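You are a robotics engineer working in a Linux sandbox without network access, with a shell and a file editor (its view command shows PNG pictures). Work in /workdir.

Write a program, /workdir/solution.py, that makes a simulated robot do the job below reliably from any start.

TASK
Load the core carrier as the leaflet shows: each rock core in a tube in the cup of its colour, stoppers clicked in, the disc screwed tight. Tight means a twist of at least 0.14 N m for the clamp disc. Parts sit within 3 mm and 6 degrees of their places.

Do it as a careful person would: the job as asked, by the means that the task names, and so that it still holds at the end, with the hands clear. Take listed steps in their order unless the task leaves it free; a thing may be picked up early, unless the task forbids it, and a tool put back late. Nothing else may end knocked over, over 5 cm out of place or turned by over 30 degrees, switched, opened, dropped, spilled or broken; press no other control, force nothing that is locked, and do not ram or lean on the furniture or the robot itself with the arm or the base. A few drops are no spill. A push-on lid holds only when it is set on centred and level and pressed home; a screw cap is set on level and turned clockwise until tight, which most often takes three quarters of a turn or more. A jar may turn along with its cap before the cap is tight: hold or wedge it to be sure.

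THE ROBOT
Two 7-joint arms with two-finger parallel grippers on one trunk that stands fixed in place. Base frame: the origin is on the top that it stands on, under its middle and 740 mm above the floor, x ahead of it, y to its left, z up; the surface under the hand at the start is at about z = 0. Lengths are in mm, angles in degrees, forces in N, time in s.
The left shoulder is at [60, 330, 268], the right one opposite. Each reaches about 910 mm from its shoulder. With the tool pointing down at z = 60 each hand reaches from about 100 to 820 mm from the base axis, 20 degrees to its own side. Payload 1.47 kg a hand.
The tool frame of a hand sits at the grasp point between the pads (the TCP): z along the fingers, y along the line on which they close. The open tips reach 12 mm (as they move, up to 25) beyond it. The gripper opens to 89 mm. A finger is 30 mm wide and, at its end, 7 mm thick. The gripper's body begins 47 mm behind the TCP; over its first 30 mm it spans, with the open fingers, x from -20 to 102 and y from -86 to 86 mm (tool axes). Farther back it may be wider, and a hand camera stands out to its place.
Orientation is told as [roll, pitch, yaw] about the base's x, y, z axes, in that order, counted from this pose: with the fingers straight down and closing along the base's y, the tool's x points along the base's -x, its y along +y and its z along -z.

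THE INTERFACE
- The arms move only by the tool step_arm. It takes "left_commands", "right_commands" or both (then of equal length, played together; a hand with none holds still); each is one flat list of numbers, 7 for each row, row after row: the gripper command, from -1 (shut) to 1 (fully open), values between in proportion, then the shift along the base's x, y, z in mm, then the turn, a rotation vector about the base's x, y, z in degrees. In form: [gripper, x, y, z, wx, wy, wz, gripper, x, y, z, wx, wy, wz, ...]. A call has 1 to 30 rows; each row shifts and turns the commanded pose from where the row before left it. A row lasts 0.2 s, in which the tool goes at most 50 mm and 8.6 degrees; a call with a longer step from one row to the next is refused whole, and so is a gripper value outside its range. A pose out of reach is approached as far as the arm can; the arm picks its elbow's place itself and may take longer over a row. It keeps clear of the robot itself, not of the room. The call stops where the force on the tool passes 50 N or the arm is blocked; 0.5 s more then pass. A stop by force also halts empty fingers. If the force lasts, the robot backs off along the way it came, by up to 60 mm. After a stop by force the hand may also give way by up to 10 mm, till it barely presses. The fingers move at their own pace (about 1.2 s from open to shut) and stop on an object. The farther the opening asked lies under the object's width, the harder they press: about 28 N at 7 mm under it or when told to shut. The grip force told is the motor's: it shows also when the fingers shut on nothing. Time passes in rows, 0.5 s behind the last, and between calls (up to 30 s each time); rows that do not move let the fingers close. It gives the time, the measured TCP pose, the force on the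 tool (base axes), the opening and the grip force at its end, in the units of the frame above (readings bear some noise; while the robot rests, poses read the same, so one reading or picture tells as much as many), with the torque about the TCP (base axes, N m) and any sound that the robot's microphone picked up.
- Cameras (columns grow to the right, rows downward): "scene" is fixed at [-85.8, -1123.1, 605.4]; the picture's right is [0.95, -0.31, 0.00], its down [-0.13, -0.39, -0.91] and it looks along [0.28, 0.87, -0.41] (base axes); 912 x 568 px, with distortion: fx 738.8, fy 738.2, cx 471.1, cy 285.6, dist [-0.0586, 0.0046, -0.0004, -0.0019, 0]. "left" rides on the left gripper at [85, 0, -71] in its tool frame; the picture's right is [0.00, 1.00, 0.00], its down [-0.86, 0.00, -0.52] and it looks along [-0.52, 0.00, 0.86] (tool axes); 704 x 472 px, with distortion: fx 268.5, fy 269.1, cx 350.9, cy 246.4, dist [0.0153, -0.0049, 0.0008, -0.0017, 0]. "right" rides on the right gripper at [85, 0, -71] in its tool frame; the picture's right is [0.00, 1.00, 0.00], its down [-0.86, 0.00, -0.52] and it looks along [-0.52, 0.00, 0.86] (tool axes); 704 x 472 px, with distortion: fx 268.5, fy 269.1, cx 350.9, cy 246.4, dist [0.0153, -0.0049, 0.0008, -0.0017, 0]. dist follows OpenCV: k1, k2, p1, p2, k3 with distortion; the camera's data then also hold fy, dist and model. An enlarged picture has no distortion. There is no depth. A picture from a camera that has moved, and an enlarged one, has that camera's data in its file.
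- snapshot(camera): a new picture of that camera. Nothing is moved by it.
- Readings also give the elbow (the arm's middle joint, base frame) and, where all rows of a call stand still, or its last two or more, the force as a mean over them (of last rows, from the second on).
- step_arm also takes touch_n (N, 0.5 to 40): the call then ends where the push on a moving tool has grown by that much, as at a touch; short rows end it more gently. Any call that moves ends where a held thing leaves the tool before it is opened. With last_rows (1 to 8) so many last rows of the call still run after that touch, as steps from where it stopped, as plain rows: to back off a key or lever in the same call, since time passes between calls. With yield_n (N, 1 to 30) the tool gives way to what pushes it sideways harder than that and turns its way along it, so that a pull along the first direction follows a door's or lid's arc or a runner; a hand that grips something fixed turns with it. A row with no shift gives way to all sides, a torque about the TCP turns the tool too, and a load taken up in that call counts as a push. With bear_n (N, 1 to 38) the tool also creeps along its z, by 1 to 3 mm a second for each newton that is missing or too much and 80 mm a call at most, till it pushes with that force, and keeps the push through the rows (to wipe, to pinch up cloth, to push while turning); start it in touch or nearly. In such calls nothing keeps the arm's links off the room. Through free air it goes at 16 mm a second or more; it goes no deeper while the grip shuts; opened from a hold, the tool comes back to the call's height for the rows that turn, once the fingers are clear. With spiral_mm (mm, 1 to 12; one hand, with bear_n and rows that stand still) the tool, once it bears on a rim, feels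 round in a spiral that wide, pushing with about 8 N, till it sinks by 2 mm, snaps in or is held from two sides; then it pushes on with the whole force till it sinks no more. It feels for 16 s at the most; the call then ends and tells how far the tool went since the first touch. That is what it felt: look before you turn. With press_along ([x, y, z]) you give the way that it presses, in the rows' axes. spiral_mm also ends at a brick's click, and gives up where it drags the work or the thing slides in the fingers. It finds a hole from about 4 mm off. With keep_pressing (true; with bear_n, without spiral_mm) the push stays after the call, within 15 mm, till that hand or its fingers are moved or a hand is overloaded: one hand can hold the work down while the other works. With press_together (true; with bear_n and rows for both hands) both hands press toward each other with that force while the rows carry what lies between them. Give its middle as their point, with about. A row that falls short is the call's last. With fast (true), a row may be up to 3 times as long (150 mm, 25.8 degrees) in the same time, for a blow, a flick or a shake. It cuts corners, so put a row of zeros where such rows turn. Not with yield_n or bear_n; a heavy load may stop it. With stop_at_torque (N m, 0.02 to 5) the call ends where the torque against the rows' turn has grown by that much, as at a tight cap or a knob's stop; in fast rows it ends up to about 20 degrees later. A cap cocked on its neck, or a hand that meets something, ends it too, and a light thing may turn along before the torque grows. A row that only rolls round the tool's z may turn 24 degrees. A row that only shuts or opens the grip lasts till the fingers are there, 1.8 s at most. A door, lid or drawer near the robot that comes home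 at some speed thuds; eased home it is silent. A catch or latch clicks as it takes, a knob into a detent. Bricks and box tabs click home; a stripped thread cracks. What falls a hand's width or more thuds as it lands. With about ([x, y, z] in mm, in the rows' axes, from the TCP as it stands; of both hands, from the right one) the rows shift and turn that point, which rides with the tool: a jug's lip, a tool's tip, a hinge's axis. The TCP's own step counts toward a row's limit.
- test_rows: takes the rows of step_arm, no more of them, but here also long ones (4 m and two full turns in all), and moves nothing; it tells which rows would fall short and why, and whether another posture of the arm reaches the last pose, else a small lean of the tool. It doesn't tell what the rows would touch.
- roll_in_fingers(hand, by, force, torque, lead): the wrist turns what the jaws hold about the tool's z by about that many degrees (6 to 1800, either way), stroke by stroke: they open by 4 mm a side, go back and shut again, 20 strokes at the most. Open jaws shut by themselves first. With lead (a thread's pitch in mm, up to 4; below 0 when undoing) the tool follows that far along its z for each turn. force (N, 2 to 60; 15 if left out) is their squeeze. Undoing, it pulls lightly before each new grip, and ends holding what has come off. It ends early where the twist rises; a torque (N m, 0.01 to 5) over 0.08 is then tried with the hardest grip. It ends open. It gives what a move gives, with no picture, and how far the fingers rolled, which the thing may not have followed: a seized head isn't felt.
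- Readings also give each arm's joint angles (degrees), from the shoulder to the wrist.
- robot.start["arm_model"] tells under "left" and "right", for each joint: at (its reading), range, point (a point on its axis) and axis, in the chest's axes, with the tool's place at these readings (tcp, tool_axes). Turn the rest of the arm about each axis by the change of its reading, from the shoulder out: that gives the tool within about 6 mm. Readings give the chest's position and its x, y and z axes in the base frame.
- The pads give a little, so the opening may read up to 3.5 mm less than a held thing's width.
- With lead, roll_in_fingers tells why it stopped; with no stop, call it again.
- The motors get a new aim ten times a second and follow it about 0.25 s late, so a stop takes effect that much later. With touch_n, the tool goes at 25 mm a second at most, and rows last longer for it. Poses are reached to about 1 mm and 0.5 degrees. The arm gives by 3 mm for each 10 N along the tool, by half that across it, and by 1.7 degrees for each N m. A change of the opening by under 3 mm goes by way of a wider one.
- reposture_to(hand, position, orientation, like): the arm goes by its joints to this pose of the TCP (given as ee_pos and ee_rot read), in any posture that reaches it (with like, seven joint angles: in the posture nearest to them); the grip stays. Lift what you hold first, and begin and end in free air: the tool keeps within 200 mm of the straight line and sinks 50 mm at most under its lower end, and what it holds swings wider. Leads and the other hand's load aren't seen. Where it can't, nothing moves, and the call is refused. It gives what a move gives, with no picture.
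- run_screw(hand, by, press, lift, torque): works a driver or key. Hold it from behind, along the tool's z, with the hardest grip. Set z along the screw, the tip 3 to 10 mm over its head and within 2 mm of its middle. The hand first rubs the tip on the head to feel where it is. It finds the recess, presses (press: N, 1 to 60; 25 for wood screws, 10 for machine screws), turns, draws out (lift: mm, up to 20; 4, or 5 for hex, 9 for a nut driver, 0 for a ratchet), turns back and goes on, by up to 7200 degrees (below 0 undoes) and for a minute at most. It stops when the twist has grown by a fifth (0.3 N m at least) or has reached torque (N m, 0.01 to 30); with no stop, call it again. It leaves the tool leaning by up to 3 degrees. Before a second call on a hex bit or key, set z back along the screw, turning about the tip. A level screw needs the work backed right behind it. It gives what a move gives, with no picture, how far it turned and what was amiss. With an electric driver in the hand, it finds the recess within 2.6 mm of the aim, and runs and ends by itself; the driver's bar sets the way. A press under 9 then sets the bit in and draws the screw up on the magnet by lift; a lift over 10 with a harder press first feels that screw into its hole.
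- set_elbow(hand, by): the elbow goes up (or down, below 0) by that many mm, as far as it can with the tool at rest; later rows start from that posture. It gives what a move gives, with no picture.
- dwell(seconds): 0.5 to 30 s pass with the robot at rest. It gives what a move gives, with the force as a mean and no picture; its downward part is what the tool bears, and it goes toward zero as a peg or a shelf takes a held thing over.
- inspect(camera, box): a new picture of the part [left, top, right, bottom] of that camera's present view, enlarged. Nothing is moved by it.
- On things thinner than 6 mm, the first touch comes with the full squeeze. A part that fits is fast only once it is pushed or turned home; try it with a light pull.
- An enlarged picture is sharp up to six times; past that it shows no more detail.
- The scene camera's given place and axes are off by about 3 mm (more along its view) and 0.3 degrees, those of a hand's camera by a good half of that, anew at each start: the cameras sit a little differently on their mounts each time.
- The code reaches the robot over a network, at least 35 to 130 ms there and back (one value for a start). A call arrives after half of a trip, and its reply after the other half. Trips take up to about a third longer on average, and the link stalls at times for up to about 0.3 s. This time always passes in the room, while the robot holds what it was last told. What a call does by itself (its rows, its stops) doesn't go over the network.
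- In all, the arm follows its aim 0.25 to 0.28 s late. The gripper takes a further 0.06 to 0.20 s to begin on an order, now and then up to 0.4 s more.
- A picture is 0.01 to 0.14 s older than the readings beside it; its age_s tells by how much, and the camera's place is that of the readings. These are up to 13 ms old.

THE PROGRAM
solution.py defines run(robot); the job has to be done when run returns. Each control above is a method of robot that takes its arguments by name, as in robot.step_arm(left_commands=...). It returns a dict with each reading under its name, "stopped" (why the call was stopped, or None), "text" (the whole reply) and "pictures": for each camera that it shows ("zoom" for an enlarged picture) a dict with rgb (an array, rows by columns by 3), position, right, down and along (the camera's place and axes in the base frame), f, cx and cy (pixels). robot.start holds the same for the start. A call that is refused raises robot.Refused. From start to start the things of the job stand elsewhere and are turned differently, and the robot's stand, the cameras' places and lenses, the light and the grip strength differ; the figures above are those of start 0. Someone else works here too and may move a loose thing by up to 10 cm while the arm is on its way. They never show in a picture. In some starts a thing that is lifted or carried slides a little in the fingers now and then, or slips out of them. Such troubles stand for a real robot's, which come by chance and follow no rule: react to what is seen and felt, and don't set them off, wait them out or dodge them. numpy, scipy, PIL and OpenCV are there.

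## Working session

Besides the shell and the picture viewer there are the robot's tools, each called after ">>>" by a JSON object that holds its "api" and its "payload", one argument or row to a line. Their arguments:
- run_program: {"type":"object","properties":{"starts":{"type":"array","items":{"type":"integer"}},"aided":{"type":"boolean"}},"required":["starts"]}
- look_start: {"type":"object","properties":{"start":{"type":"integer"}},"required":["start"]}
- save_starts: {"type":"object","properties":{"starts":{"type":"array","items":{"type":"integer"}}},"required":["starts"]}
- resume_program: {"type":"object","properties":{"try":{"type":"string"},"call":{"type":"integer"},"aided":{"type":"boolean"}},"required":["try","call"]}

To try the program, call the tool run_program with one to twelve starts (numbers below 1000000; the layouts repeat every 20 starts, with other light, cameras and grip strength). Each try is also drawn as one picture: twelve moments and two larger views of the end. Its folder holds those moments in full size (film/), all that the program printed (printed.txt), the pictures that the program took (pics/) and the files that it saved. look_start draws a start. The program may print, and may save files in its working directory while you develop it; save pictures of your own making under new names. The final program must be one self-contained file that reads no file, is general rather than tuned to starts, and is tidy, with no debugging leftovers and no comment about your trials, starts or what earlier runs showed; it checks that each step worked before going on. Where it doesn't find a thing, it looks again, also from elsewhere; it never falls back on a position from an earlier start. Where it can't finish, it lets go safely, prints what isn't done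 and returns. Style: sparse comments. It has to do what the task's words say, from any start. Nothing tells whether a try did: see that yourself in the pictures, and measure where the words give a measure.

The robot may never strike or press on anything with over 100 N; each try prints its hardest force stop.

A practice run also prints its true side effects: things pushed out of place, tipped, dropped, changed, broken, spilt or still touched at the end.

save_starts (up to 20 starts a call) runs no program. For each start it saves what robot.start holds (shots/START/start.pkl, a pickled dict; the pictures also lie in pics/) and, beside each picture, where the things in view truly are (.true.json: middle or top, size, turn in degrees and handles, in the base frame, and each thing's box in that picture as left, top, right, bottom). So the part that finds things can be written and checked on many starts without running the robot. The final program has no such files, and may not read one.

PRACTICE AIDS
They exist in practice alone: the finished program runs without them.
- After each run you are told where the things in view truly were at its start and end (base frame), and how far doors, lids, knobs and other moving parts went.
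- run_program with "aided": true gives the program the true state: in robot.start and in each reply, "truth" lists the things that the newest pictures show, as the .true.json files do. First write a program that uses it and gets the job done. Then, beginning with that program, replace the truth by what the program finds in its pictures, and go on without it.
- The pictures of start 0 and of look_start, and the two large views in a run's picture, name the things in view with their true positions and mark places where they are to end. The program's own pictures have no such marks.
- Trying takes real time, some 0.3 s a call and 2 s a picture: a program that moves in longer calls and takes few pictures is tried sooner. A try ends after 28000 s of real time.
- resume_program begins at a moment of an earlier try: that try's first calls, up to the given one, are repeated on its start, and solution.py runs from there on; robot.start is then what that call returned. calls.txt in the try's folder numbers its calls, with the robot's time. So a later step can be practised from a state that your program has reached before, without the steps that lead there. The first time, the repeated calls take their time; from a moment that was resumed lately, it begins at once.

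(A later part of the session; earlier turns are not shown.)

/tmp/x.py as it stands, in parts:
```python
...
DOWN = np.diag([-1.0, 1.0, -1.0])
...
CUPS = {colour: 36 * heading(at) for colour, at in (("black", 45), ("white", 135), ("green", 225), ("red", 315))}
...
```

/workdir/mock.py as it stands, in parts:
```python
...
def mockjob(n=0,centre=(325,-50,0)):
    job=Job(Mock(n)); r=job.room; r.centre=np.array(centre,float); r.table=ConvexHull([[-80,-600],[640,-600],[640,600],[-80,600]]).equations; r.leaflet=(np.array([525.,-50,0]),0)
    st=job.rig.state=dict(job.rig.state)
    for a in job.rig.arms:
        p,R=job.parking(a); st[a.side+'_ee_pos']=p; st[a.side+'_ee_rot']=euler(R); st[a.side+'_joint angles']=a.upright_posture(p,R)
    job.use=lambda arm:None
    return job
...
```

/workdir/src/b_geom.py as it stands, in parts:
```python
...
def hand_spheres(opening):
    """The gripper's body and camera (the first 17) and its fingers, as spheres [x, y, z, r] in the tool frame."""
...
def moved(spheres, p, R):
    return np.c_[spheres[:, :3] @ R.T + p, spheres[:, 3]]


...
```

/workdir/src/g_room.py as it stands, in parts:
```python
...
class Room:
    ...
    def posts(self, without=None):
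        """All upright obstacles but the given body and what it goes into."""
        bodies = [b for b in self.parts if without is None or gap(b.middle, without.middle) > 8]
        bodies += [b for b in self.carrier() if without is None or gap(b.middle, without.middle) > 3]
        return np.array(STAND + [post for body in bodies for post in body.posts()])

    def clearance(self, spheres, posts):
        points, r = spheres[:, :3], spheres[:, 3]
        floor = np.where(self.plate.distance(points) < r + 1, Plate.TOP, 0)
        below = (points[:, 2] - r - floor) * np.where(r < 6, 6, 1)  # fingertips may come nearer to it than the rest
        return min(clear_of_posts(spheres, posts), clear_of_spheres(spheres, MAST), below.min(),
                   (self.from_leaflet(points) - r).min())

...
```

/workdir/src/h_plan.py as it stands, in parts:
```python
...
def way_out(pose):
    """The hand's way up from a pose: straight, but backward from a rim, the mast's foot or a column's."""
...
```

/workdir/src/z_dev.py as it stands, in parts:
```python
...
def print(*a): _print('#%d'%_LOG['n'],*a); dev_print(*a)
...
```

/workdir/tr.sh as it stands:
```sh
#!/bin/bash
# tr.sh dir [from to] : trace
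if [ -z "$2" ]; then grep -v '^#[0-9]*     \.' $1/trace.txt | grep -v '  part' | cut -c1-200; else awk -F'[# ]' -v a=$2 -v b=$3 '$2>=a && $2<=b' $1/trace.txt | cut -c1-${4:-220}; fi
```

```bash
cd /workdir && sed -n 330,610p src/i_job.py; cat src/z_dev.py
```

```text
                known.studied = False
        self.glance(arm)
        raise Trouble(why)

    def fetch(self, arm, load, stop, path):
        """Takes the part at this stop."""
        (p, R), width, up = stop.pose, span(load), way_out(stop.pose)
        arm.cross(path)
        arm.set_opening(stop.opening)
        hover = p + max(74 - lowest(stop.pose, stop.opening), 40) * up, R
        arm.go(*hover)
        part = self.examine(arm, stop.body)
        p, R = pose_for(load, part, yaw_of(R))
        if self.room.clearance(moved(hand_spheres(stop.opening), p, R), self.room.posts(part)) < 0.5:
            raise Trouble(f"something is too near the {load.kind}")
        arm.settle(p + (arm.pos[2] - p[2]) * up, R, 1.5)
        if arm.feel(p, R, 5):
            self.back_off(arm, hover, part, f"the fingers met something at the {load.kind}")
        arm.settle(p, R, 1.0)
        part = locate([arm.look(part.middle, 130 if load.shape is DISC else 95)], part, 3, self.room.around(part))
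        dev_part("down", self, arm, part)  # DEV
        if not convincing(part):
            self.back_off(arm, hover, part, f"the {load.kind} is not between the fingers")
        p, R = pose_for(load, part, yaw_of(R))
        arm.settle(p, R, 0.9)
        if by_rim(load):
            arm.feel(p + rim_lift(R), R, 8, 4)
        arm.set_opening(0)
        if abs(arm.opening - width + 0.8) > 3:
            arm.set_opening(stop.opening)
            self.back_off(arm, hover, part, f"the fingers did not close on the {load.kind}")
        self.room.exchange(self.room.near(part, 15), None)
        held = part.placed(-arm.pos @ arm.R, arm.R.T)
        centred = replace(held, origin=held.origin * [1, 0, 1], axis=unit(held.axis * [1, 0, 1]))
        arm.load = replace(load, skew=0.0) if endwise(load) or load.skew else centred
        dev_held("closed", arm)  # DEV

    def check_load(self, arm):
        """Sees how the part sits in the fingers."""
        load = arm.load
        arm.load = locate_held(arm.look(arm.pos + arm.R @ load.middle, 130 if load.shape is DISC else 90), load)
        if arm.load.axis @ load.axis < 0.99:
            raise Trouble(f"the {load.kind} has tipped in the fingers")

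    # ------------------------------------------------------------ putting down

    def let_go(self, arm):
        arm.set_opening(span(arm.load) + 10)
        arm.load = None

    def landings(self, load, p):
        """The load at p: on its end, or else lying so that it can be stood up next."""
        if abs(landing(load, p)[0].axis[2]) > 0.9:
            return [landing(load, p)[0]]

        def merit(body):
            ways = product(self.rig.arms, [grip for grip, cost, _ in grips(body) if cost < 1])
            return max([stop.merit for arm, grip in ways for stop in self.planner.stops(arm, grip, body, 55)
                        if self.planner.roomy(arm, stop)], default=0)

        rated = [(merit(body), body) for body in (landing(load, p, azimuth)[0] for azimuth in range(0, 360, 30))]
        return [body for value, body in sorted(rated, key=lambda pair: -pair[0]) if value]

    def placings(self, arm, load, near):
        """Stops that put the load on free table, where the hand that best reaches the carrier can take it."""
        room = self.room
        best = min(self.rig.arms, key=lambda a: abs(gap(a.shoulder, room.centre) - 430))
        spots = np.array([(x, y, 0.0) for x in range(160, 520, 25) for y in range(-475, 476, 25)])
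        spots = [p for p in spots[room.free(spots, load.shape.radius + 25)]
                 if all(270 < gap(p, a.shoulder) < 620 for a in (arm, best))]
        wanted = 50 if load.axis[2] < -0.95 else 75

        def cost(p):
            space = min([gap(p, b.middle) - b.shape.radius for b in room.parts] + [room.plate.distance(p)])
            return gap(p, near.middle) + 20 * max(0, wanted + load.shape.radius - space) + 2 * max(0, 250 - p[0])

        for p in sorted(spots, key=cost)[:40:2]:
            for body in self.landings(load, p):
                yield from self.planner.stops(arm, load, body, span(load) + 10)[:2]

    def set_down(self, arm):
        room, load = self.room, arm.load
        stop = self.travel(arm, self.placings(arm, load, load.placed(arm.pos, arm.R)))
        arm.go(stop.pose[0] + 66 * Z, stop.pose[1])
        self.check_load(arm)
        self.glance(arm)
        if any(gap(b.middle, stop.body.middle) < b.shape.radius + load.shape.radius + 20 for b in room.parts):
            raise Trouble("the spot on the table is taken")
        p, R = pose_for(arm.load, stop.body, yaw_of(arm.R))
        if not arm.feel(p + 5 * Z, R, 3):
            arm.feel(p - 1.5 * Z, R, 2, 1)
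        self.let_go(arm)
        if by_rim(load):
            arm.feel(p - 1.1 * rim_lift(R), R, 4, 4)
            arm.feel(arm.pos - 30 * R[:, 2], R, 8, 4)
        room.parts.append(replace(stop.body, score=0.4, detail=0.1, studied=bool(load.core)))

    def sunk(self, arm, body):
        """How far the load's foot is below that of the body."""
        return body.origin[2] - (arm.pos + arm.R @ arm.load.origin)[2]

    def click_in(self, arm, seat, p, R):
        self.rig.heard.clear()
        arm.feel(p - 3 * Z, R, 14, 1.2)
        dev_print("stopper", self.sunk(arm, seat), self.rig.heard, arm.force)  # DEV
        if not self.rig.heard:
            arm.bear(14, spiral_mm=3)
            dev_print("stopper again", self.sunk(arm, seat), self.rig.heard, arm.force)  # DEV
        if not self.rig.heard and self.sunk(arm, seat) < -0.7:
            raise Trouble("the stopper does not click in")

    def slide_in(self, arm, seat, p, R):
        """Lowers the load by touch; the disc comes only as far as the start of its thread."""
        depth, beyond = {TUBE: (-0.5, 1.5), CORE: (0, 0), DISC: (-5.5, 1)}[seat.shape]
        end = p - (depth + beyond) * Z
        arm.feel(end, R, 8, 2)
        dev_print("inserted", self.sunk(arm, seat), arm.force)  # DEV
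        if self.sunk(arm, seat) < depth - 2:
            arm.feel(end, R, 12, 1)
            dev_print("again", self.sunk(arm, seat), arm.force)  # DEV
        if self.sunk(arm, seat) < depth - 8:
            arm.bear(8, spiral_mm=4)
            dev_print("spiral", self.sunk(arm, seat), arm.force, self.rig.state["text"][-200:])  # DEV
        if self.sunk(arm, seat) < depth - 3:
            raise Trouble(f"the {seat.kind} does not go in")

    def deliver(self, arm, stop):
        """Puts the load into its place, and sees that it sits there."""
        shape, seat = arm.load.shape, stop.body
        over = (MOUTHS[shape] - seat.origin[2]) * Z
        arm.go(stop.pose[0] + over + 14 * Z, stop.pose[1])
        self.check_load(arm)
        p, R = pose_for(arm.load, seat, yaw_of(stop.pose[1]))
        arm.settle(p + over + 4 * Z, R, 0.45)
        if shape is STOPPER:
            self.click_in(arm, seat, p, R)
        else:
            self.slide_in(arm, seat, p, R)
        if shape is DISC:
            self.screw(arm)
        load, seat = arm.load, self.room.seat(arm.load.kind, stop.colour)
        self.let_go(arm)
        arm.go(arm.pos + (102 - lowest((arm.pos, arm.R), arm.opening) + 10 * (shape is DISC)) * Z)
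        at = at_height(seat.origin, 45 + 35 * (shape is DISC))
        if not (self.seated([arm.look(at, 140)], seat) or self.seated(self.close_views(at, 150, 140), seat)):
            raise Trouble(f"the {seat.kind} is not seen in its place")
        self.room.fill(stop.colour, load)

    def seated(self, views, seat):
        """Whether most of these views show a part at this seat."""
        found = [locate([view], seat, 1.5, self.room.carrier()) for view in views]
        scores = [body.score * (gap(body.origin, seat.origin) < 3) for body in found]
        dev_seated(self, seat, scores)  # DEV
        return bool(views) and np.median(scores) > (0.44 if len(views) == 1 else 0.39)

    def screw(self, arm):
        for _ in range(4):
            reply = self.rig.call("roll_in_fingers", hand=arm.side, by=720, force=20, torque=0.22, lead=1.5)
            if "torque asked" in (reply["stopped"] or ""):
                return
        raise Trouble("the disc does not come tight")

    # ------------------------------------------------------------ the steps

    def due(self):
        """The kinds of part that the leaflet asks for next."""
        stage = min(self.room.filled.values())
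        return (["tube"], [c for c, count in self.room.filled.items() if count == 1], ["stopper"], ["disc"])[stage]

    def in_the_way(self, part):
        """The parts next to this one without which a hand would get at it."""
        bare = Planner(self.rig, copy.copy(self.room))
        others = sorted((b for b in self.room.parts if b is not part), key=lambda b: gap(b.middle, part.middle))
        for n in range(1, 1 + sum(gap(b.middle, part.middle) < 130 for b in others)):
            bare.room.parts = others[n:]
            if any(bare.stops(arm, load, part, opening) for arm in self.rig.arms for load, _, opening in grips(part)):
                return others[:n]
        return []

    def make_way(self, parts):
        """The choice for taking away a part that stands in the way of these, from the table or out of its cup."""
        room = self.room
        choice = self.choose([other for part in parts for other in self.in_the_way(part)], False)
        if choice or not room.strays():
            return choice
        stray = room.strays()[0]
        for colour in sorted(CUPS, key=lambda colour: gap(room.seat("tube", colour).middle, stray.middle))[:3]:
            tube = replace(room.seat("tube", colour), studied=True, core=colour * (room.filled[colour] == 2))
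            choice = room.filled[colour] in (1, 2) and self.choose([tube], False)
            if choice:
                room.filled[colour], stray.studied = 0, False
                room.parts.append(tube)
                return choice
        return None

    def pick_up(self):
        """Takes a part that has strayed onto the carrier, or else one that is due."""
        strays = self.room.strays()
        parts = strays or [part for part in self.room.parts if part.kind in self.due()]
        if not parts:
            raise Trouble(f"no {self.due()[0]} is to be seen")
        choice = self.choose(parts, all(part.kind in self.due() for part in parts)) or self.make_way(parts)
        if choice is None:
            self.lost = -1
            raise Trouble(f"no hand gets at the {parts[0].kind}")
        self.setbacks += 1
        self.fetch(*choice)
        self.attempts = self.setbacks = 0

    def advance(self):
        if self.active is None or self.active.load is None:
            self.take_stock()
            if self.room.clamped:
                return
            self.pick_up()
        arm = self.active
        self.attempts += 1
        wanted = arm.load.kind in self.due() and self.attempts < 4 and not self.room.strays()
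        found = wanted and self.planner.route(arm, self.deliveries(arm, arm.load))
        if found:
            dev_carry(self, arm, found)  # DEV
            arm.cross(found[1])
            self.deliver(arm, found[0])
        else:
            self.set_down(arm)

    def prepare(self):
        self.room.centre = self.active = None
        self.unfold()
        self.survey()

    def work(self):
        """Goes on till the disc is tight, or till many tries in a row have added nothing."""
        tries = most = 0
        while not self.room.clamped and tries < (20 if self.ready else 3):
            try:
                if self.ready:
                    self.advance()
                else:
                    self.prepare()
            except Trouble as trouble:
                print(f"Trying again: {trouble}")
                if tries % 4 == 3:
                    self.withdraw()
            done = len(self.room.contents())
            tries, most = (0, done) if done > most else (tries + 1, most)
            if dev_abort(self, tries): break  # DEV

    def withdraw(self):
        """Puts down what is still held, if need be right under the hand, and takes the hand clear."""
        arm = self.active
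        for attempt in range(6):
            if self.active is None:
                return
            try:
                aside = self.planner.escape(arm) if attempt else None
                if aside is not None:
                    arm.feel(aside)
                if arm.load and attempt == 2:
                    self.unwind(arm)
                if arm.load and attempt > 3 and self.room.from_edge(arm.pos) > 30:
                    arm.feel(at_height(arm.pos, 26), newton=3)
                    self.let_go(arm)
                if arm.load:
                    self.set_down(arm)
                self.park(arm)
            except Trouble as trouble:
                print(f"Trying again: {trouble}")

    def undone(self):
        steps = [f"{step} in the {colour} cup" for i, step in enumerate(("tube", "core", "stopper"))
                 for colour, count in self.room.filled.items() if count <= i]
        return steps + ["disc screwed tight"] * (not self.room.clamped)


def run(robot):
    job = Job(robot)
    job.work()
    job.withdraw()
    print("Not done: " + ", ".join(job.undone()) if job.undone() else "The carrier is loaded and clamped.")
    dev_end(job)  # DEV


# DEV
import json as _json, time as _time
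np.set_printoptions(precision=2, suppress=True, linewidth=200)
_KIND={'core tube':'tube','tube stopper':'stopper','clamp disc':'disc','red rock core':'red','green rock core':'green','black rock core':'black','white rock core':'white'}
DROP=(0,0,0,0); DROP_AT=(50,300); SEED=7; ABORT=5
_LOG={'views':[], 'truth':[], 'n':0}
_T=open('trace.txt','w')
def _fmt(a): return ' '.join('%.2f'%x if isinstance(x,(float,np.floating)) else str(x) for x in a)
def dev_print(*a): _T.write('#%d '%_LOG['n']+_fmt(a)+'\n'); _T.flush()
_print=print
def print(*a): _print('#%d'%_LOG['n'],*a); dev_print(*a)
def dev_call(rig,name,k,r):
    _LOG['n']+=1
    if r.get('truth'): _LOG['truth']=r['truth']
    side=k.get('hand') or k.get('camera') or ('left' if 'left_commands' in k else 'right')
    extra=[l for l in r['text'].split('\n') if not l.startswith(('left','right','chest','time_s','stopped'))]
    if name=='test_rows':
        if 'fall short' in r['text']: dev_print('  test',side,len(k[side+'_commands'])//7,r['text'][r['text'].find('('):][:90])
    elif name not in('snapshot','inspect'):
        opts={a:b for a,b in k.items() if 'commands' not in a and a not in('like','position','orientation')}
        g=lambda n:np.array(r[side+'_'+n])
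        dev_print('    .',name[:6],side[0],len(k.get(side+'_commands',[]))//7,opts or '',r['time_s'],g('ee_pos'),g('ee_rot'),'F',g('ft_force'),g('opening'),g('joint angles').round().astype(int),r['stopped'] or '',extra or '')
def dev_view(arm,v):
    _LOG['views'].append(dict(n=_LOG['n'],side=arm.side,p=list(arm.pos),R=arm.R.tolist(),opening=arm.opening,mount=list(arm.mount),table=None if arm.table_tint is None else [float(x) for x in arm.table_tint],truth=_LOG['truth'],
        load=None if arm.load is None else [arm.load.kind,list(arm.load.origin),list(arm.load.axis)]))
    _json.dump(_LOG['views'],open('views.json','w'))
def _true(p):
    T=[t for t in _LOG['truth'] if t['name'] in _KIND]
    return min(T,key=lambda t:np.linalg.norm(t['centre']-p)) if T else None
def dev_parts(job):
    r=job.room; dev_print('room',r.centre,r.yaw,r.leaflet)
    for b in r.parts:
        if not b.upright: dev_print('FALLEN',b.kind,b.middle,b.axis,round(b.score,2))
    for b in r.parts: dev_print('  part',b.kind,b.origin,b.axis if not b.upright else '',b.score,b.detail)
    kinds=sorted(b.kind for b in r.parts)
    if len(kinds)+sum(r.filled.values())!=13: dev_print('PARTS',{k:r.missing(k) for k in SHAPES if r.missing(k)})
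def dev_part(tag,job,arm,b):
    t=_true(b.middle); dev_print(tag,b.kind,b.origin,b.score,*((_KIND[t['name']],'err',(b.middle-t['centre'])@arm.R) if t else ()))
def dev_held(tag,arm):
    arm.look(arm.pos+arm.R@arm.load.middle,130 if arm.load.shape is DISC else 90)
def dev_seated(job,seat,scores):
    t=_true(seat.middle)
    dev_print('seated',seat.kind,*scores,*((t['name'],t['centre']-seat.middle,t.get('tilt')) if t else ()))
def dev_study(job,b):
    if not convincing(b): return dev_print('STUDY nothing',b.score)
    t=_true(b.middle); print('STUDY',b.kind,b.middle.round(),'tilt',round(b.tilt),round(b.score,2),*((_KIND[t['name']],'err',(b.middle-t['centre']).round(1),t['tilt']) if t else ()))
def dev_carrier(job,views):
    r=job.room; _LOG['views'][-1]['search']=dict(k=len(views),centre=list(r.centre),yaw=r.yaw,filled=dict(r.filled),missing=[k for k in SHAPES if r.missing(k)>0],parts=[(b.kind,list(b.origin),list(b.axis)) for b in r.parts])
    _json.dump(_LOG['views'],open('views.json','w')); print('CARRIER SEARCH',[k for k in SHAPES if r.missing(k)>0]); _LOG['searches']=_LOG.get('searches',0)+1
def _plain(b): return b and dict(b.__dict__,shape=None)
def _body(d): return d and Body(**dict(d,shape=SHAPES[d['kind']]))
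def dev_save(job):
    import pickle
    r=job.room; S=_LOG.setdefault('states',{'start':dict(job.rig.robot.start)})
    S[_LOG['n']]=dict(room=dict(r.__dict__,arms=None,filled=dict(r.filled),parts=[_plain(b) for b in r.parts]),arms=[dict(grip=a.grip,mount=a.mount,table_tint=a.table_tint,load=_plain(a.load)) for a in job.rig.arms],
        active=job.active and job.active.side,lost=job.lost,attempts=job.attempts,ready=job.ready)
    pickle.dump(S,open('states.pkl','wb')); dev_print('STATE saved')
def resumed(robot,d,n):
    import pickle
    S=pickle.load(open(f'/workdir/runs/{d}/states.pkl','rb')); s=S[n]; now=robot.start
    class P:
        start=S['start']
        def __getattr__(self,k): return getattr(robot,k)
    job=Job(P()); _LOG['n']=n
    if 'left_ee_pos' in now: job.rig.state=now
    job.room.__dict__.update(s['room'],arms=job.rig.arms,parts=[_body(b) for b in s['room']['parts']])
    for a,v in zip(job.rig.arms,s['arms']): a.__dict__.update(v,load=_body(v['load']))
    job.active={a.side:a for a in job.rig.arms}.get(s['active']); job.lost,job.attempts,job.ready=s['lost'],s['attempts'],s['ready']
    job.rig.arms[0].rest()
    return job
def finish(job):
    job.work(); job.withdraw(); print(job.undone()); dev_end(job)
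def dev_abort(job,tries):
    dev_save(job)
    _LOG['stuck']=_LOG.get('stuck',0)+1 if job.lost else 0
    return _LOG['stuck']>=ABORT
def dev_carry(job,arm,found):
    if 'rng' not in _LOG: _LOG['rng']=np.random.default_rng(int(abs(job.rig.robot.start['left_ee_pos'][0])*10)+SEED)
    rng=_LOG['rng']; stage=min(job.room.filled.values())
    if rng.random()>=DROP[stage]: return
    poses=found[1]; end=poses[-1][0]; far=rng.uniform(*DROP_AT)
    i=next(k for k,(p,R) in enumerate(poses) if gap(p,end)<=far+1e-6 and p[2]>end[2]-1)
    kind=arm.load.kind; arm.load=None
    g=(GRIPS[SHAPES[kind]][0]+8)/44.5-1
    steps=arm.steps(poses)
    arm.rig.call('step_arm',**{arm.side+'_commands':[float(v) for k,s in list(enumerate(steps))[:30] for v in (g if k>=i else -1,*s)]})
    arm.grip=g; arm.rest()
    raise Trouble(f'DEV dropped {kind} {gap(poses[i][0],end):.0f} before')
def dev_end(job):
    print('END',job.room.filled,job.room.clamped,job.rig.state['time_s'],'cpu',round(_time.process_time()))
```

```bash
cd /workdir && cat src/c_arm.py src/g_room.py
```

```text
# ---------------------------------------------------------------- arms

class Trouble(Exception):
    """A step did not go as planned."""


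class Rig:
    def __init__(self, robot):
        self.robot, self.state = robot, robot.start
        self.heard = []
        self.arms = [Arm(self, "left"), Arm(self, "right")]

    def call(self, name, **arguments):
        try:
            reply = getattr(self.robot, name)(**arguments)
        except self.robot.Refused as refusal:
            raise Trouble(f"{name} was refused: {refusal}") from None
        if "left_ee_pos" in reply:
            self.state = reply
        self.heard += [text for text in reply["text"].splitlines() if text.startswith("heard")]
        dev_call(self, name, arguments, reply)  # DEV
        return reply

    def other(self, arm):
        return self.arms[arm is self.arms[0]]


class Arm:
    def __init__(self, rig, side):
        self.rig, self.side = rig, side
        self.sign = 1 if side == "left" else -1
        model = rig.robot.start["arm_model"][side]
        chest = np.array(rig.robot.start["chest position"], float)
        self.zero = np.array(model["at"], float)
        self.limits = np.array(model["range"], float)
        self.limits[5, 0] = -45  # farther over, the wrist has flipped and soon has no way on
        self.points = np.array(model["point"], float) + chest
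        self.axes = unit(np.array(model["axis"], float))
        self.skews = np.array([np.cross(np.eye(3), a) for a in self.axes])
        self.tcp = np.array(model["tcp"], float) + chest
        self.tool_axes = Rotation.from_matrix(np.array(model["tool_axes"]).T).as_matrix()
        self.shoulder = self.points[0]
        self.grip = 1.0
        self.load = None
        self.trail = []
        self.mount, self.table_tint = np.zeros(3), None
        self.lens = rig.robot.start["pictures"][side]
        self.camera_pos = (self.lens["position"] - self.pos) @ self.R
        self.camera_axes = np.array([self.lens[k] for k in ("right", "down", "along")]) @ self.R

    def reading(self, name):
        return np.array(self.rig.state[f"{self.side}_{name}"], float)

    pos = property(lambda self: self.reading("ee_pos"))
    R = property(lambda self: Rotation.from_euler("xyz", self.reading("ee_rot"), degrees=True).as_matrix() @ DOWN)
    joints = property(lambda self: self.reading("joint angles"))
    opening = property(lambda self: float(self.reading("opening")))
    force = property(lambda self: self.reading("ft_force"))

    def forward(self, q):
        """TCP, tool axes, and each joint's point and axis at the joint angles q."""
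        a = np.radians(q - self.zero)[:, None, None]
        turns = np.eye(3) + np.sin(a) * self.skews + (1 - np.cos(a)) * self.skews @ self.skews
        R, t, points, axes = np.eye(3), np.zeros(3), [], []
        for Q, p, axis in zip(turns, self.points, self.axes):
            points.append(R @ p + t)
            axes.append(R @ axis)
            R = R @ Q
            t = points[-1] - R @ p
        return R @ self.tcp + t, R @ self.tool_axes, np.array(points), np.array(axes)

    def solve(self, q, p, R, steps=3, free=1.0):
        """Least joint motion from q to a pose, as the arm itself makes it; None if out of reach."""
        q = np.array(q, float)
        low, high = np.minimum(self.limits[:, 0] + 2, q - 0.5), np.maximum(self.limits[:, 1] - 2, q + 0.5)
        for _ in range(steps + 1):
            p0, R0, points, axes = self.forward(q)
            error = np.r_[(p - p0) / 1000, np.radians(rotvec(R @ R0.T))]
            if np.abs(error).max() < 2e-3:
                return q if ((low < q) & (q < high)).all() else None
            J = np.vstack([np.cross(axes, p0 - points).T / 1000, axes.T]) * free
            step = np.degrees(J.T @ np.linalg.solve(J @ J.T + 1e-6 * np.eye(6), error))
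            q += step * min(1, 25 / np.abs(step).max())
        return None

    def azimuth(self, p):
        return bearing(p - self.shoulder)

    def twist(self, p, R):
        """The tool's yaw against the arm's plane; 0 is the middle of the wrist's range."""
        return wrap(yaw_of(R) - self.azimuth(p) - 180)

    def upright_posture(self, p, R):
        """The posture with the elbow on top."""
        seed = [-self.sign * self.azimuth(p), -10, 0, 130, 0, 60, self.sign * self.twist(p, R)]
        return self.solve(np.clip(seed, *(self.limits + [3, -3]).T), p, R, 25, np.array([1, 1, 0, 1, 1, 1, 1]))

    def link_spheres(self, q):
        _, _, P, A = self.forward(q)
        bend = P[3] + (P[4] - P[3]) @ A[4] * A[4]
        knee = P[3] + P[4] - bend + 0.35 * (bend - P[3])
        return np.vstack([beads((P[1] + P[2]) / 2, P[3], 55, 3), beads(P[3], knee, 48, 3),
                          beads(knee, P[4], 42, 5), beads(P[4], P[6], 45, 3)])

    def spheres(self):
        return np.vstack([self.link_spheres(self.joints), moved(hand_spheres(89), self.pos, self.R)[:17]])

    def laden(self):
        """The hand and what it holds, in the tool frame."""
        hand = hand_spheres(self.opening)
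        return hand if self.load is None else np.vstack([hand, self.load.spheres()])

    def reposture(self, p, R, like):
        self.rig.call("reposture_to", hand=self.side, position=p.tolist(), orientation=euler(R), like=like.tolist())

    def send(self, steps, **options):
        """Plays rows of shift and turn, 30 to a call; returns why it stopped, if it did."""
        for i in range(0, len(steps), 30):
            rows = [float(v) for step in steps[i:i + 30] for v in (self.grip, *step)]
            reply = self.rig.call("step_arm", **{f"{self.side}_commands": rows}, **options)
            if self.load and (self.opening < span(self.load) - 6 or "left the tool" in str(reply["stopped"])):
                kind, self.load = self.load.kind, None
                self.set_opening(45)
                raise Trouble(f"the {kind} slipped out of the fingers")
            if reply["stopped"]:
                return reply["stopped"]
        return None

    def steps(self, poses):
        poses = [(self.pos, self.R)] + list(poses)
        return [np.r_[p1 - p0, rotvec(R1 @ R0.T)] for (p0, R0), (p1, R1) in zip(poses, poses[1:])]

    def in_reach(self, legs):
        """Asks the robot whether it can follow these lists of poses, one after the other."""
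        stride = 1
        while sum(-(-len(leg) // stride) for leg in legs) > 30:
            stride += 1
        steps = self.steps([pose for leg in legs for pose in leg[::-stride][::-1]])
        rows = [float(v) for step in steps for v in (self.grip, *step)]
        return "fall short" not in self.rig.call("test_rows", **{f"{self.side}_commands": rows})["text"]

    def off(self, p, R):
        return np.linalg.norm(self.pos - p), np.linalg.norm(rotvec(R @ self.R.T))

    def follow(self, poses):
        stopped = self.send(self.steps(poses))
        shift, angle = self.off(*poses[-1])
        if stopped or shift > 8 or angle > 3:
            raise Trouble(f"the {self.side} hand fell {shift:.0f} mm short: {stopped}")

    def cross(self, poses):
        """Follows a way across the table, and keeps its high part as a way back."""
        self.trail = [pose for pose in poses if lowest(pose, 89) > 60]
        self.follow(poses)

    def go(self, p, R=None, pace=35):
        self.follow(line((self.pos, self.R), (p, self.R if R is None else R), pace))

    def feel(self, p, R=None, newton=4, pace=8):
        """Moves slowly to p; true if something was touched on the way."""
        poses = line((self.pos, self.R), (p, self.R if R is None else R), pace)
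        return bool(self.send(self.steps(poses), touch_n=newton))

    def settle(self, p, R, within=0.6):
        for gain in (1, 0.8, 0.7, 0.7, 0.7, 0.7):
            if gap(self.pos, p) < within and self.off(p, R)[0] < 1.2 and self.off(p, R)[1] < 0.6:
                break
            self.send([gain * step for step in self.steps(line((self.pos, self.R), (p, R), 10))])
        if self.off(p, R)[0] > 3:
            raise Trouble(f"the {self.side} hand does not come to its place")

    def rest(self):
        self.send([np.zeros(6)])

    def set_opening(self, opening):
        self.grip = float(np.clip(opening / 44.5 - 1, -1, 1))
        self.rest()

    def bear(self, newton, rows=3, **options):
        return self.send([np.zeros(6)] * rows, bear_n=newton, press_along=[0, 0, -1], **options)

    def look(self, at=None, width=110):
        """A picture of this hand's camera: the whole view, or so many mm round a point."""
        self.rest()
        if at is None:
            picture = self.rig.call("snapshot", camera=self.side)["pictures"][self.side]
        else:
            q = self.camera_axes @ ((at - self.pos) @ self.R - self.camera_pos)
            size = np.array(np.shape(self.lens["rgb"])[1::-1])
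            half = size / size[0] * np.clip(self.lens["f"] * width / 2 / q[2], 60, size[0] / 2 - 2)
            middle = (self.lens["f"] * q[:2] / q[2] + [self.lens["cx"], self.lens["cy"]]).clip(half, size - half)
            box = [int(v) for v in (*(middle - half), *(middle + half))]
            picture = self.rig.call("inspect", camera=self.side, box=box)["pictures"]["zoom"]
        view = View(picture, self.pos, self.R, self.opening, self.mount, self.table_tint)
        if at is None:
            self.table_tint = view.table
        dev_view(self, view)  # DEV
        return view


def line(start, end, pace=35):
    (p0, R0), (p1, R1) = start, end
    w = rotvec(R1 @ R0.T)
    n = int(max(np.linalg.norm(p1 - p0) / pace, np.linalg.norm(w) / 7.5)) + 1
    return [(p0 + (p1 - p0) * k / n, turn(w, k / n) @ R0) for k in range(1, n + 1)]


def swing(arm, start, end, round_shoulder):
    """Poses from start to end that keep the wrist's twist in its range."""
    (p0, R0), (p1, R1) = start, end
    polar = [np.array([gap(p, arm.shoulder), arm.azimuth(p), p[2]]) for p in (p0, p1)]
    yaw0 = polar[0][1] + 180 + arm.twist(p0, R0)
    yaw1 = polar[1][1] + 180 + arm.twist(p1, R1)
    lean0, lean1 = turn(Z, -yaw0) @ R0, turn(Z, -yaw1) @ R1
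    w = rotvec(lean1 @ lean0.T)
    n = int(max(np.linalg.norm(p1 - p0) / 28, np.hypot(yaw1 - yaw0, np.linalg.norm(w)) / 7.5)) + 1
    poses = []
    for s in np.arange(1, n + 1) / n:
        r, azimuth, z = polar[0] + s * (polar[1] - polar[0])
        p = at_height(arm.shoulder + r * heading(azimuth), z) if round_shoulder else p0 + s * (p1 - p0)
        poses.append((p, turn(Z, yaw0 + s * (yaw1 - yaw0)) @ turn(w, s) @ lean0))
    return poses


# ---------------------------------------------------------------- the room

FIELD = (-90, -660), (660, 660)
SEAT_HEIGHTS = {TUBE: 6, CORE: 10, STOPPER: 57, DISC: 76}
MOUTHS = {TUBE: 26, CORE: 64, STOPPER: 64, DISC: 95}  # the height of what a part goes into or onto


class Room:
    """What is known of the table and of all that is on it."""

    def __init__(self, arms):
        self.arms = arms
        self.centre, self.yaw = None, 0.0
        self.leaflet = self.table = None
        self.parts = []
        self.filled = dict.fromkeys(CUPS, 0)
        self.clamped = False

    def seat(self, kind, colour=None):
        """A part at its place in the carrier."""
        at = self.centre + (turn(Z, self.yaw) @ CUPS[colour] if colour else 0)
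        return Body(SHAPES[kind], at_height(at, SEAT_HEIGHTS[SHAPES[kind]]), kind=kind)

    def contents(self):
        bodies = [self.seat(kind, colour) for colour, count in self.filled.items()
                  for kind in ("tube", colour, "stopper")[:count]]
        return bodies + [self.seat("disc")] * self.clamped

    def fill(self, colour, part):
        if colour is None:
            self.clamped = True
        else:
            self.filled[colour] += 1 + bool(part.core)

    def open_seats(self, kind):
        """The colours of the cups that this kind of part would go to next."""
        if kind == "disc":
            return [None] * (min(self.filled.values()) == 3)
        return [colour for colour, count in self.filled.items() if ("tube", colour, "stopper", "")[count] == kind]

    def strays(self):
        """The parts that lie loose on the carrier."""
        return [part for part in self.parts if self.plate.distance(part.middle) < 0]

    def in_hand(self):
        return [arm.load.placed(arm.pos, arm.R) for arm in self.arms if arm.load]

    def carrier(self):
        return carrier_bodies(self.centre, self.yaw) + self.contents()

    @property
    def plate(self):
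        return Plate(self.centre, self.yaw)

    def from_leaflet(self, points):
        """Distance to the leaflet, which leans back from its foot, and to the wall behind it."""
        if self.leaflet is None:
            return np.full(len(points), np.inf)
        foot, yaw = self.leaflet
        u, v, z = ((points - foot) @ turn(Z, yaw)).T
        return np.minimum(np.max([np.abs(v) - 213, (0.51 * z - u) / 1.12 - 3, z - 268], axis=0), 180 - u)

    def from_edge(self, points):
        return -(points[..., :2] @ self.table[:, :2].T + self.table[:, 2]).max(-1)

    def free(self, points, margin=0):
        """Which points are over the table, and clear of its edge and of all fixed things."""
        flat = np.reshape(points, (-1, 3)) * [1, 1, 0]
        stand = np.array(STAND)
        space = np.min([self.from_edge(flat) - 4, self.from_leaflet(flat), self.plate.distance(flat) + 4,
                        (np.linalg.norm(flat[:, None, :2] - stand[:, :2], axis=2) - stand[:, 2]).min(1)], axis=0)
        return space.reshape(np.shape(points)[:-1]) > 4 + margin

    def posts(self, without=None):
        """All upright obstacles but the given body and what it goes into."""
        bodies = [b for b in self.parts if without is None or gap(b.middle, without.middle) > 8]
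        bodies += [b for b in self.carrier() if without is None or gap(b.middle, without.middle) > 3]
        return np.array(STAND + [post for body in bodies for post in body.posts()])

    def clearance(self, spheres, posts):
        points, r = spheres[:, :3], spheres[:, 3]
        floor = np.where(self.plate.distance(points) < r + 1, Plate.TOP, 0)
        below = (points[:, 2] - r - floor) * np.where(r < 6, 6, 1)  # fingertips may come nearer to it than the rest
        return min(clear_of_posts(spheres, posts), clear_of_spheres(spheres, MAST), below.min(),
                   (self.from_leaflet(points) - r).min())

    def missing(self, kind):
        """How many parts of this kind are not accounted for."""
        total = 4 if kind in ("tube", "stopper") else 1
        return total - sum(kind in (body.kind, body.core) for body in self.parts + self.contents() + self.in_hand())

    def lost(self):
        return sum(max(0, self.missing(kind)) for kind in SHAPES)

    def around(self, body):
        """The things that may hide this one."""
        carrier = [*self.carrier(), self.plate] if gap(self.centre, body.middle) < 200 else []
        return carrier + [b for b in self.parts if b is not body and 15 < gap(b.middle, body.middle) < 120]

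    def update(self, views, low=FIELD[0], high=FIELD[1]):
        """Takes over the upright parts that the views show, and drops those whose place is seen empty."""
        found = find_parts(Plan(views, low, high), self.free, self.carrier())
        kept = [old for old in self.parts if not any(seen_empty(view, old) for view in views)]
        self.parts = separate(found + kept, lambda b: 99 if b.studied else b.score * b.detail)

    def suspects(self, views):
        """What the views show that may be a missing part."""
        known = [b for b in self.parts if b.studied or b.score > 0.5] + self.carrier() + [self.plate] + stand_bodies()
        plan = Plan([view.without(known) for view in views], *FIELD)
        kinds = [kind for kind in SHAPES if self.missing(kind) > 0]
        found = [body for kind in kinds for body in find_fallen(plan, kind, self.free, self.carrier())]
        return [body for body in found if self.free(body.middle)]

    def near(self, body, within):
        """The known part that is nearest to this body and looks like it."""
        parts = [b for b in self.parts if b.kind in lookalikes(body.kind) and gap(b.middle, body.middle) < within]
        return min(parts, key=lambda b: gap(b.middle, body.middle), default=None)

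    def exchange(self, old, new):
        self.parts = separate([b for b in self.parts if b is not old] + [new] * bool(new), lambda b: b is new)
```

```bash
cd /workdir && ls runs | tail -12; ./tr.sh runs/056_start217 1160 1182 230 2>/dev/null || (cat tr.sh)
```

```text
050_start129
050_start130
052_start123
053_start123
054_start123
055_start211
055_start212
055_start213
055_start215
055_start217
055_start219
056_start217
#1160     . step_a r 1  1373.40 [ 341.2 -109.    59.5] [ -56.1    0.1 -150.2] F [0.4 0.6 0.4] 3.9 [-33  21  44 142  47  56 -58]  
#1161     . step_a r 1  1374.20 [ 341.2 -109.    59.5] [ -56.2    0.1 -150.2] F [-0.5  0.1  0.4] 3.9 [-33  21  44 142  47  56 -58]  
#1164     . step_a r 23  1383.70 [303.9  11.6 185.7] [  56.     0.  -150.3] F [ 0.  -0.6 -0.8] 3.9 [ 36  32  49 102 -50 111  67]  
#1165     . step_a r 6  1385.60 [ 391.5 -143.9  125.9] [  56.    -0.2 -149.8] F [ 0.6 -0.4 -0.1] 3.9 [ 12  17  47 131 -57  85  62]  
#1166     . step_a r 1  1386.40 [ 391.5 -143.7  125.9] [  56.    -0.2 -149.9] F [-0.5  0.3 -0.5] 3.9 [ 12  17  47 131 -57  85  62]  
#1167 held disc 0.90 seen [-0.47 -0.    0.58] [ 0. -0.  0.] 0.92
#1168     . step_a r 1  1388.40 [ 391.5 -143.7  126. ] [  56.    -0.2 -149.9] F [-0.2  0.3 -0.8] 3.9 [ 12  17  47 131 -57  85  62]  
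#1170     . step_a r 8 {'touch_n': 3} 1391.80 [ 391.5 -144.6   65.3] [  56.2    0.2 -149.8] F [ 0.1 -0.4 -1.7] 3.9 [ 14  28  44 130 -64  85  71]  
#1171     . step_a r 6 {'touch_n': 2} 1393.70 [ 392.5 -144.9   59.7] [  56.2    0.1 -149.3] F [ 0.5 -0.1  0.8] 3.9 [ 14  29  43 130 -65  85  71]  
#1172     . step_a r 1  1394.90 [ 392.5 -144.9   59.6] [  56.1   -0.3 -149.3] F [-0.3  0.  -0.5] 13.8 [ 14  29  43 130 -65  85  71]  
#1173     . step_a r 9 {'touch_n': 4} 1397.40 [ 382.6 -129.7   30.5] [  55.7    0.2 -149.7] F [ 0.2  0.2 -1. ] 13.8 [ 18  35  41 127 -66  86  75]  
#1174     . step_a r 8 {'touch_n': 8} 1399.60 [ 370.8 -108.6   48.1] [  56.2    0.1 -149.8] F [-0.3  0.1  0.2] 13.8 [ 21  34  43 125 -63  89  74]  
#1174 STATE saved
#1176 option right disc [ 410. -175.    0.] 17.20 [ 0.  0. -1.] -150.15 True True
#1177     . step_a r 12  1403.80 [ 410.5 -174.5   96.4] [  -0.2    0.1 -149.9] F [0.2 0.2 0. ] 13.8 [-15  -5  39 145   5  38 -10]  ['heard: pop']
#1178     . step_a r 1  1405.20 [ 410.2 -174.1   96.1] [  -0.2    0.1 -149.8] F [-0.6  0.1  0.6] 46.6 [-15  -5  39 145   5  38 -10]  
#1179     . step_a r 1  1406.10 [ 410.5 -175.1   99.2] [  -0.2    0.1 -150.3] F [-0.7  0.6 -0.2] 46.6 [-15  -5  39 145   5  39 -10]  
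#1180     . step_a r 1  1406.90 [ 410.5 -175.    99.2] [  -0.2    0.1 -150.3] F [-0.2 -0.4  0.4] 46.6 [-15  -5  39 145   5  39 -10]  
#1182     . step_a r 1  1408.10 [ 410.5 -175.    99.2] [  -0.2    0.1 -150.3] F [0.2 0.2 0.1] 46.6 [-15  -5  39 145   5  39 -10]  
```

```bash
cd /workdir && grep -h -o "heard: [^']*" runs/*/trace.txt | sort | uniq -c; grep -l "heard: .*pop" runs/*/trace.txt; cat mock.py; cat t25.py; cat ed.py
```

```text
      1 heard: pop
    346 heard: snap
     68 heard: thud
      1 heard: thud, thud
runs/056_start217/trace.txt
from vt import *
import pickle
def dev_call(*a): pass
class Mock:
    class Refused(Exception): pass
    def __init__(s,n): s.start=pickle.load(open(f'/workdir/shots/{n}/start.pkl','rb'))
    def test_rows(s,**k): return {'text':''}
def mockjob(n=0,centre=(325,-50,0)):
    job=Job(Mock(n)); r=job.room; r.centre=np.array(centre,float); r.table=ConvexHull([[-80,-600],[640,-600],[640,600],[-80,600]]).equations; r.leaflet=(np.array([525.,-50,0]),0)
    st=job.rig.state=dict(job.rig.state)
    for a in job.rig.arms:
        p,R=job.parking(a); st[a.side+'_ee_pos']=p; st[a.side+'_ee_rot']=euler(R); st[a.side+'_joint angles']=a.upright_posture(p,R)
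    job.use=lambda arm:None
    return job
if __name__=='__main__':
    job=mockjob(); r=job.room
    for kind,el,az,p in [('tube',90,0,(300,150)),('tube',0,30,(300,150)),('tube',-90,0,(300,150)),('red',0,0,(325,24)),('tube',0,0,(325,27)),('stopper',0,0,(325,28)),('stopper',32,40,(300,150)),('stopper',-90,0,(300,150)),('disc',90,0,(300,-250)),('disc',70,0,(300,-250)),('red',0,90,(251,-50)),('red',0,0,(325,4.5)),('tube',0,0,(325,9)),('stopper',90,0,(325,-3)),('stopper',90,0,(325,4)),('stopper',0,0,(325,3)),('stopper',0,90,(325,3)),('red',90,0,(325,-5)),('red',0,90,(512,-50)),('red',0,90,(66,0))]:
        b=resting(kind,np.array([*p,0.]),el,az)
        if r.plate.distance(b.middle)<0: b=b.placed(np.array([0,0,6]))
        r.parts=[b]; r.filled=dict.fromkeys(CUPS,{'tube':0,'stopper':2,'disc':3}.get(kind,1)); t=time.time()
        c=job.choose([b],True)
        print(kind,el,az,p,round(time.time()-t,1),c and (c[0].side,c[1].origin,c[1].axis,'lean',round(np.degrees(np.arccos(-c[2].pose[1][2,2]))),c[2].opening,len(job.deliveries(c[0],c[1])),can_rest(b,[*r.carrier(),r.plate])))

    r.filled={'black':2,'white':1,'green':1,'red':1}; ax=unit(np.array([.28,-.08,.96])); b=Body(CORE,np.array([329,-35,45.])-22*ax,ax,'white',studied=True); r.parts=[b]
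    print(job.choose([b],True)); c=job.make_way([b]); print(c[0].side,c[1],c[2].pose[0],r.filled,r.missing('black'),r.missing('tube'),job.due(),len(r.strays()))
from mock import *
for centre,spots in (((325,50,0),[(370,-110),(323,-80),(325,-25),(240,50),(420,60),(470,-100),(200,250),(130,-100),(300,-400),(110,60),(200,-330),(460,300)]),):
    job=mockjob(0,centre); r=job.room; r.leaflet=(np.array([525.,30,0]),0); r.filled=dict.fromkeys(CUPS,3)
    for p in spots:
        b=resting('disc',np.array([*p,0.]),-90); r.parts=[b]; t=time.time(); c=job.choose([b],True)
        print(p,round(time.time()-t,1),c and (c[0].side,c[1].axis,c[2].pose[0],c[2].pose[1][:,2],round(c[2].merit,1),round(lowest(c[2].pose,24),1),len(c[3])))
    arm,load,stop,_=c; s=next(job.placings(arm,load,b)); print(s.pose[0],s.body.middle,load.placed(*s.pose).axis,load.placed(*s.pose).skin()[:,2].min(),lowest((s.pose[0]-1.1*rim_lift(s.pose[1]),s.pose[1]),14))
    q=(stop.pose[0]+rim_lift(stop.pose[1]),stop.pose[1]); print(load.placed(*q).axis,load.placed(*q).skin()[:,2].min())
    H=moved(hand_spheres(24),*stop.pose); print(np.sort(H[H[:,3]>6][:,2]-H[H[:,3]>6][:,3])[:3])
def sub(f,a,b,n=1):
    s=open('/workdir/src/'+f).read(); assert s.count(a)>=1,(f,a); open('/workdir/src/'+f,'w').write(s.replace(a,b) if n==0 else s.replace(a,b,n))
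def between(f,a,b,new):
    s=open('/workdir/src/'+f).read(); i=s.index(a); j=s.index(b,i) if b else len(s); open('/workdir/src/'+f,'w').write(s[:i]+new+s[j:])
```

```bash
cd /workdir && cat > t26.py <<'E'
from mock import *
job=mockjob(0,(325,50,0)); r=job.room; r.filled=dict.fromkeys(CUPS,3)
p=np.array([370.8,-108.6,48.1]); R=Rotation.from_euler('xyz',[56.2,.1,-149.8],degrees=True).as_matrix()@DOWN
hand=hand_spheres(14)
for h in (0,10,20,30,40,50,60):
    print(h, 'slanted',round(r.clearance(moved(hand,p+h*way_out((p,R)),R),r.posts()),1),'straight',round(r.clearance(moved(hand,p+h*Z,R),r.posts()),1))
E
cat vt.py | head -12; python t26.py; grep -m2 -h "calibrated" runs/055_start217/trace.txt
```

```text
import json,glob,sys,time,os
exec(compile(''.join(open(f).read() for f in sorted(glob.glob('/workdir/src/[a-y]_*.py'))).replace('dev_call(self, name, arguments, reply)','pass'),'all','exec'))
np.set_printoptions(precision=2,suppress=True,linewidth=160)
KIND={'core tube':'tube','tube stopper':'stopper','clamp disc':'disc','red rock core':'red','green rock core':'green','black rock core':'black','white rock core':'white'}
def dev_print(*a): pass
def loadpic(f):
    c=json.load(open(f[:-4]+'.json')); c['rgb']=cv2.imread(f)[...,::-1]; return c
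def metas(d):
    J=json.load(open(d+'/views.json')); fs=sorted([f for f in glob.glob(d+'/pics/*.png') if not os.path.basename(f).startswith('000')],key=lambda f:int(os.path.basename(f).split('_')[0]))
    for e,f in zip(J,fs): e['file']=f; e['zoom']='zoom' in f
    return J
def mkview(e,mount=None):
0 slanted -1.1 straight -1.1
10 slanted -9.4 straight 2.7
20 slanted -7.6 straight 8.3
30 slanted -6.2 straight 15.3
40 slanted -8.3 straight 23.1
50 slanted 1.7 straight 31.5
60 slanted 12.4 straight 40.3
#75 calibrated [325.44  49.9   -0.18  -0.02  -2.48   0.66   1.86  -0.63] -0.15 [ 0.29  0.   -0.02  0.19  0.09  0.02  0.16 -0.04  0.03 -0.23 -0.09 -0.02 -0.26  0.03  0.05 -0.14  0.   -0.02]
```

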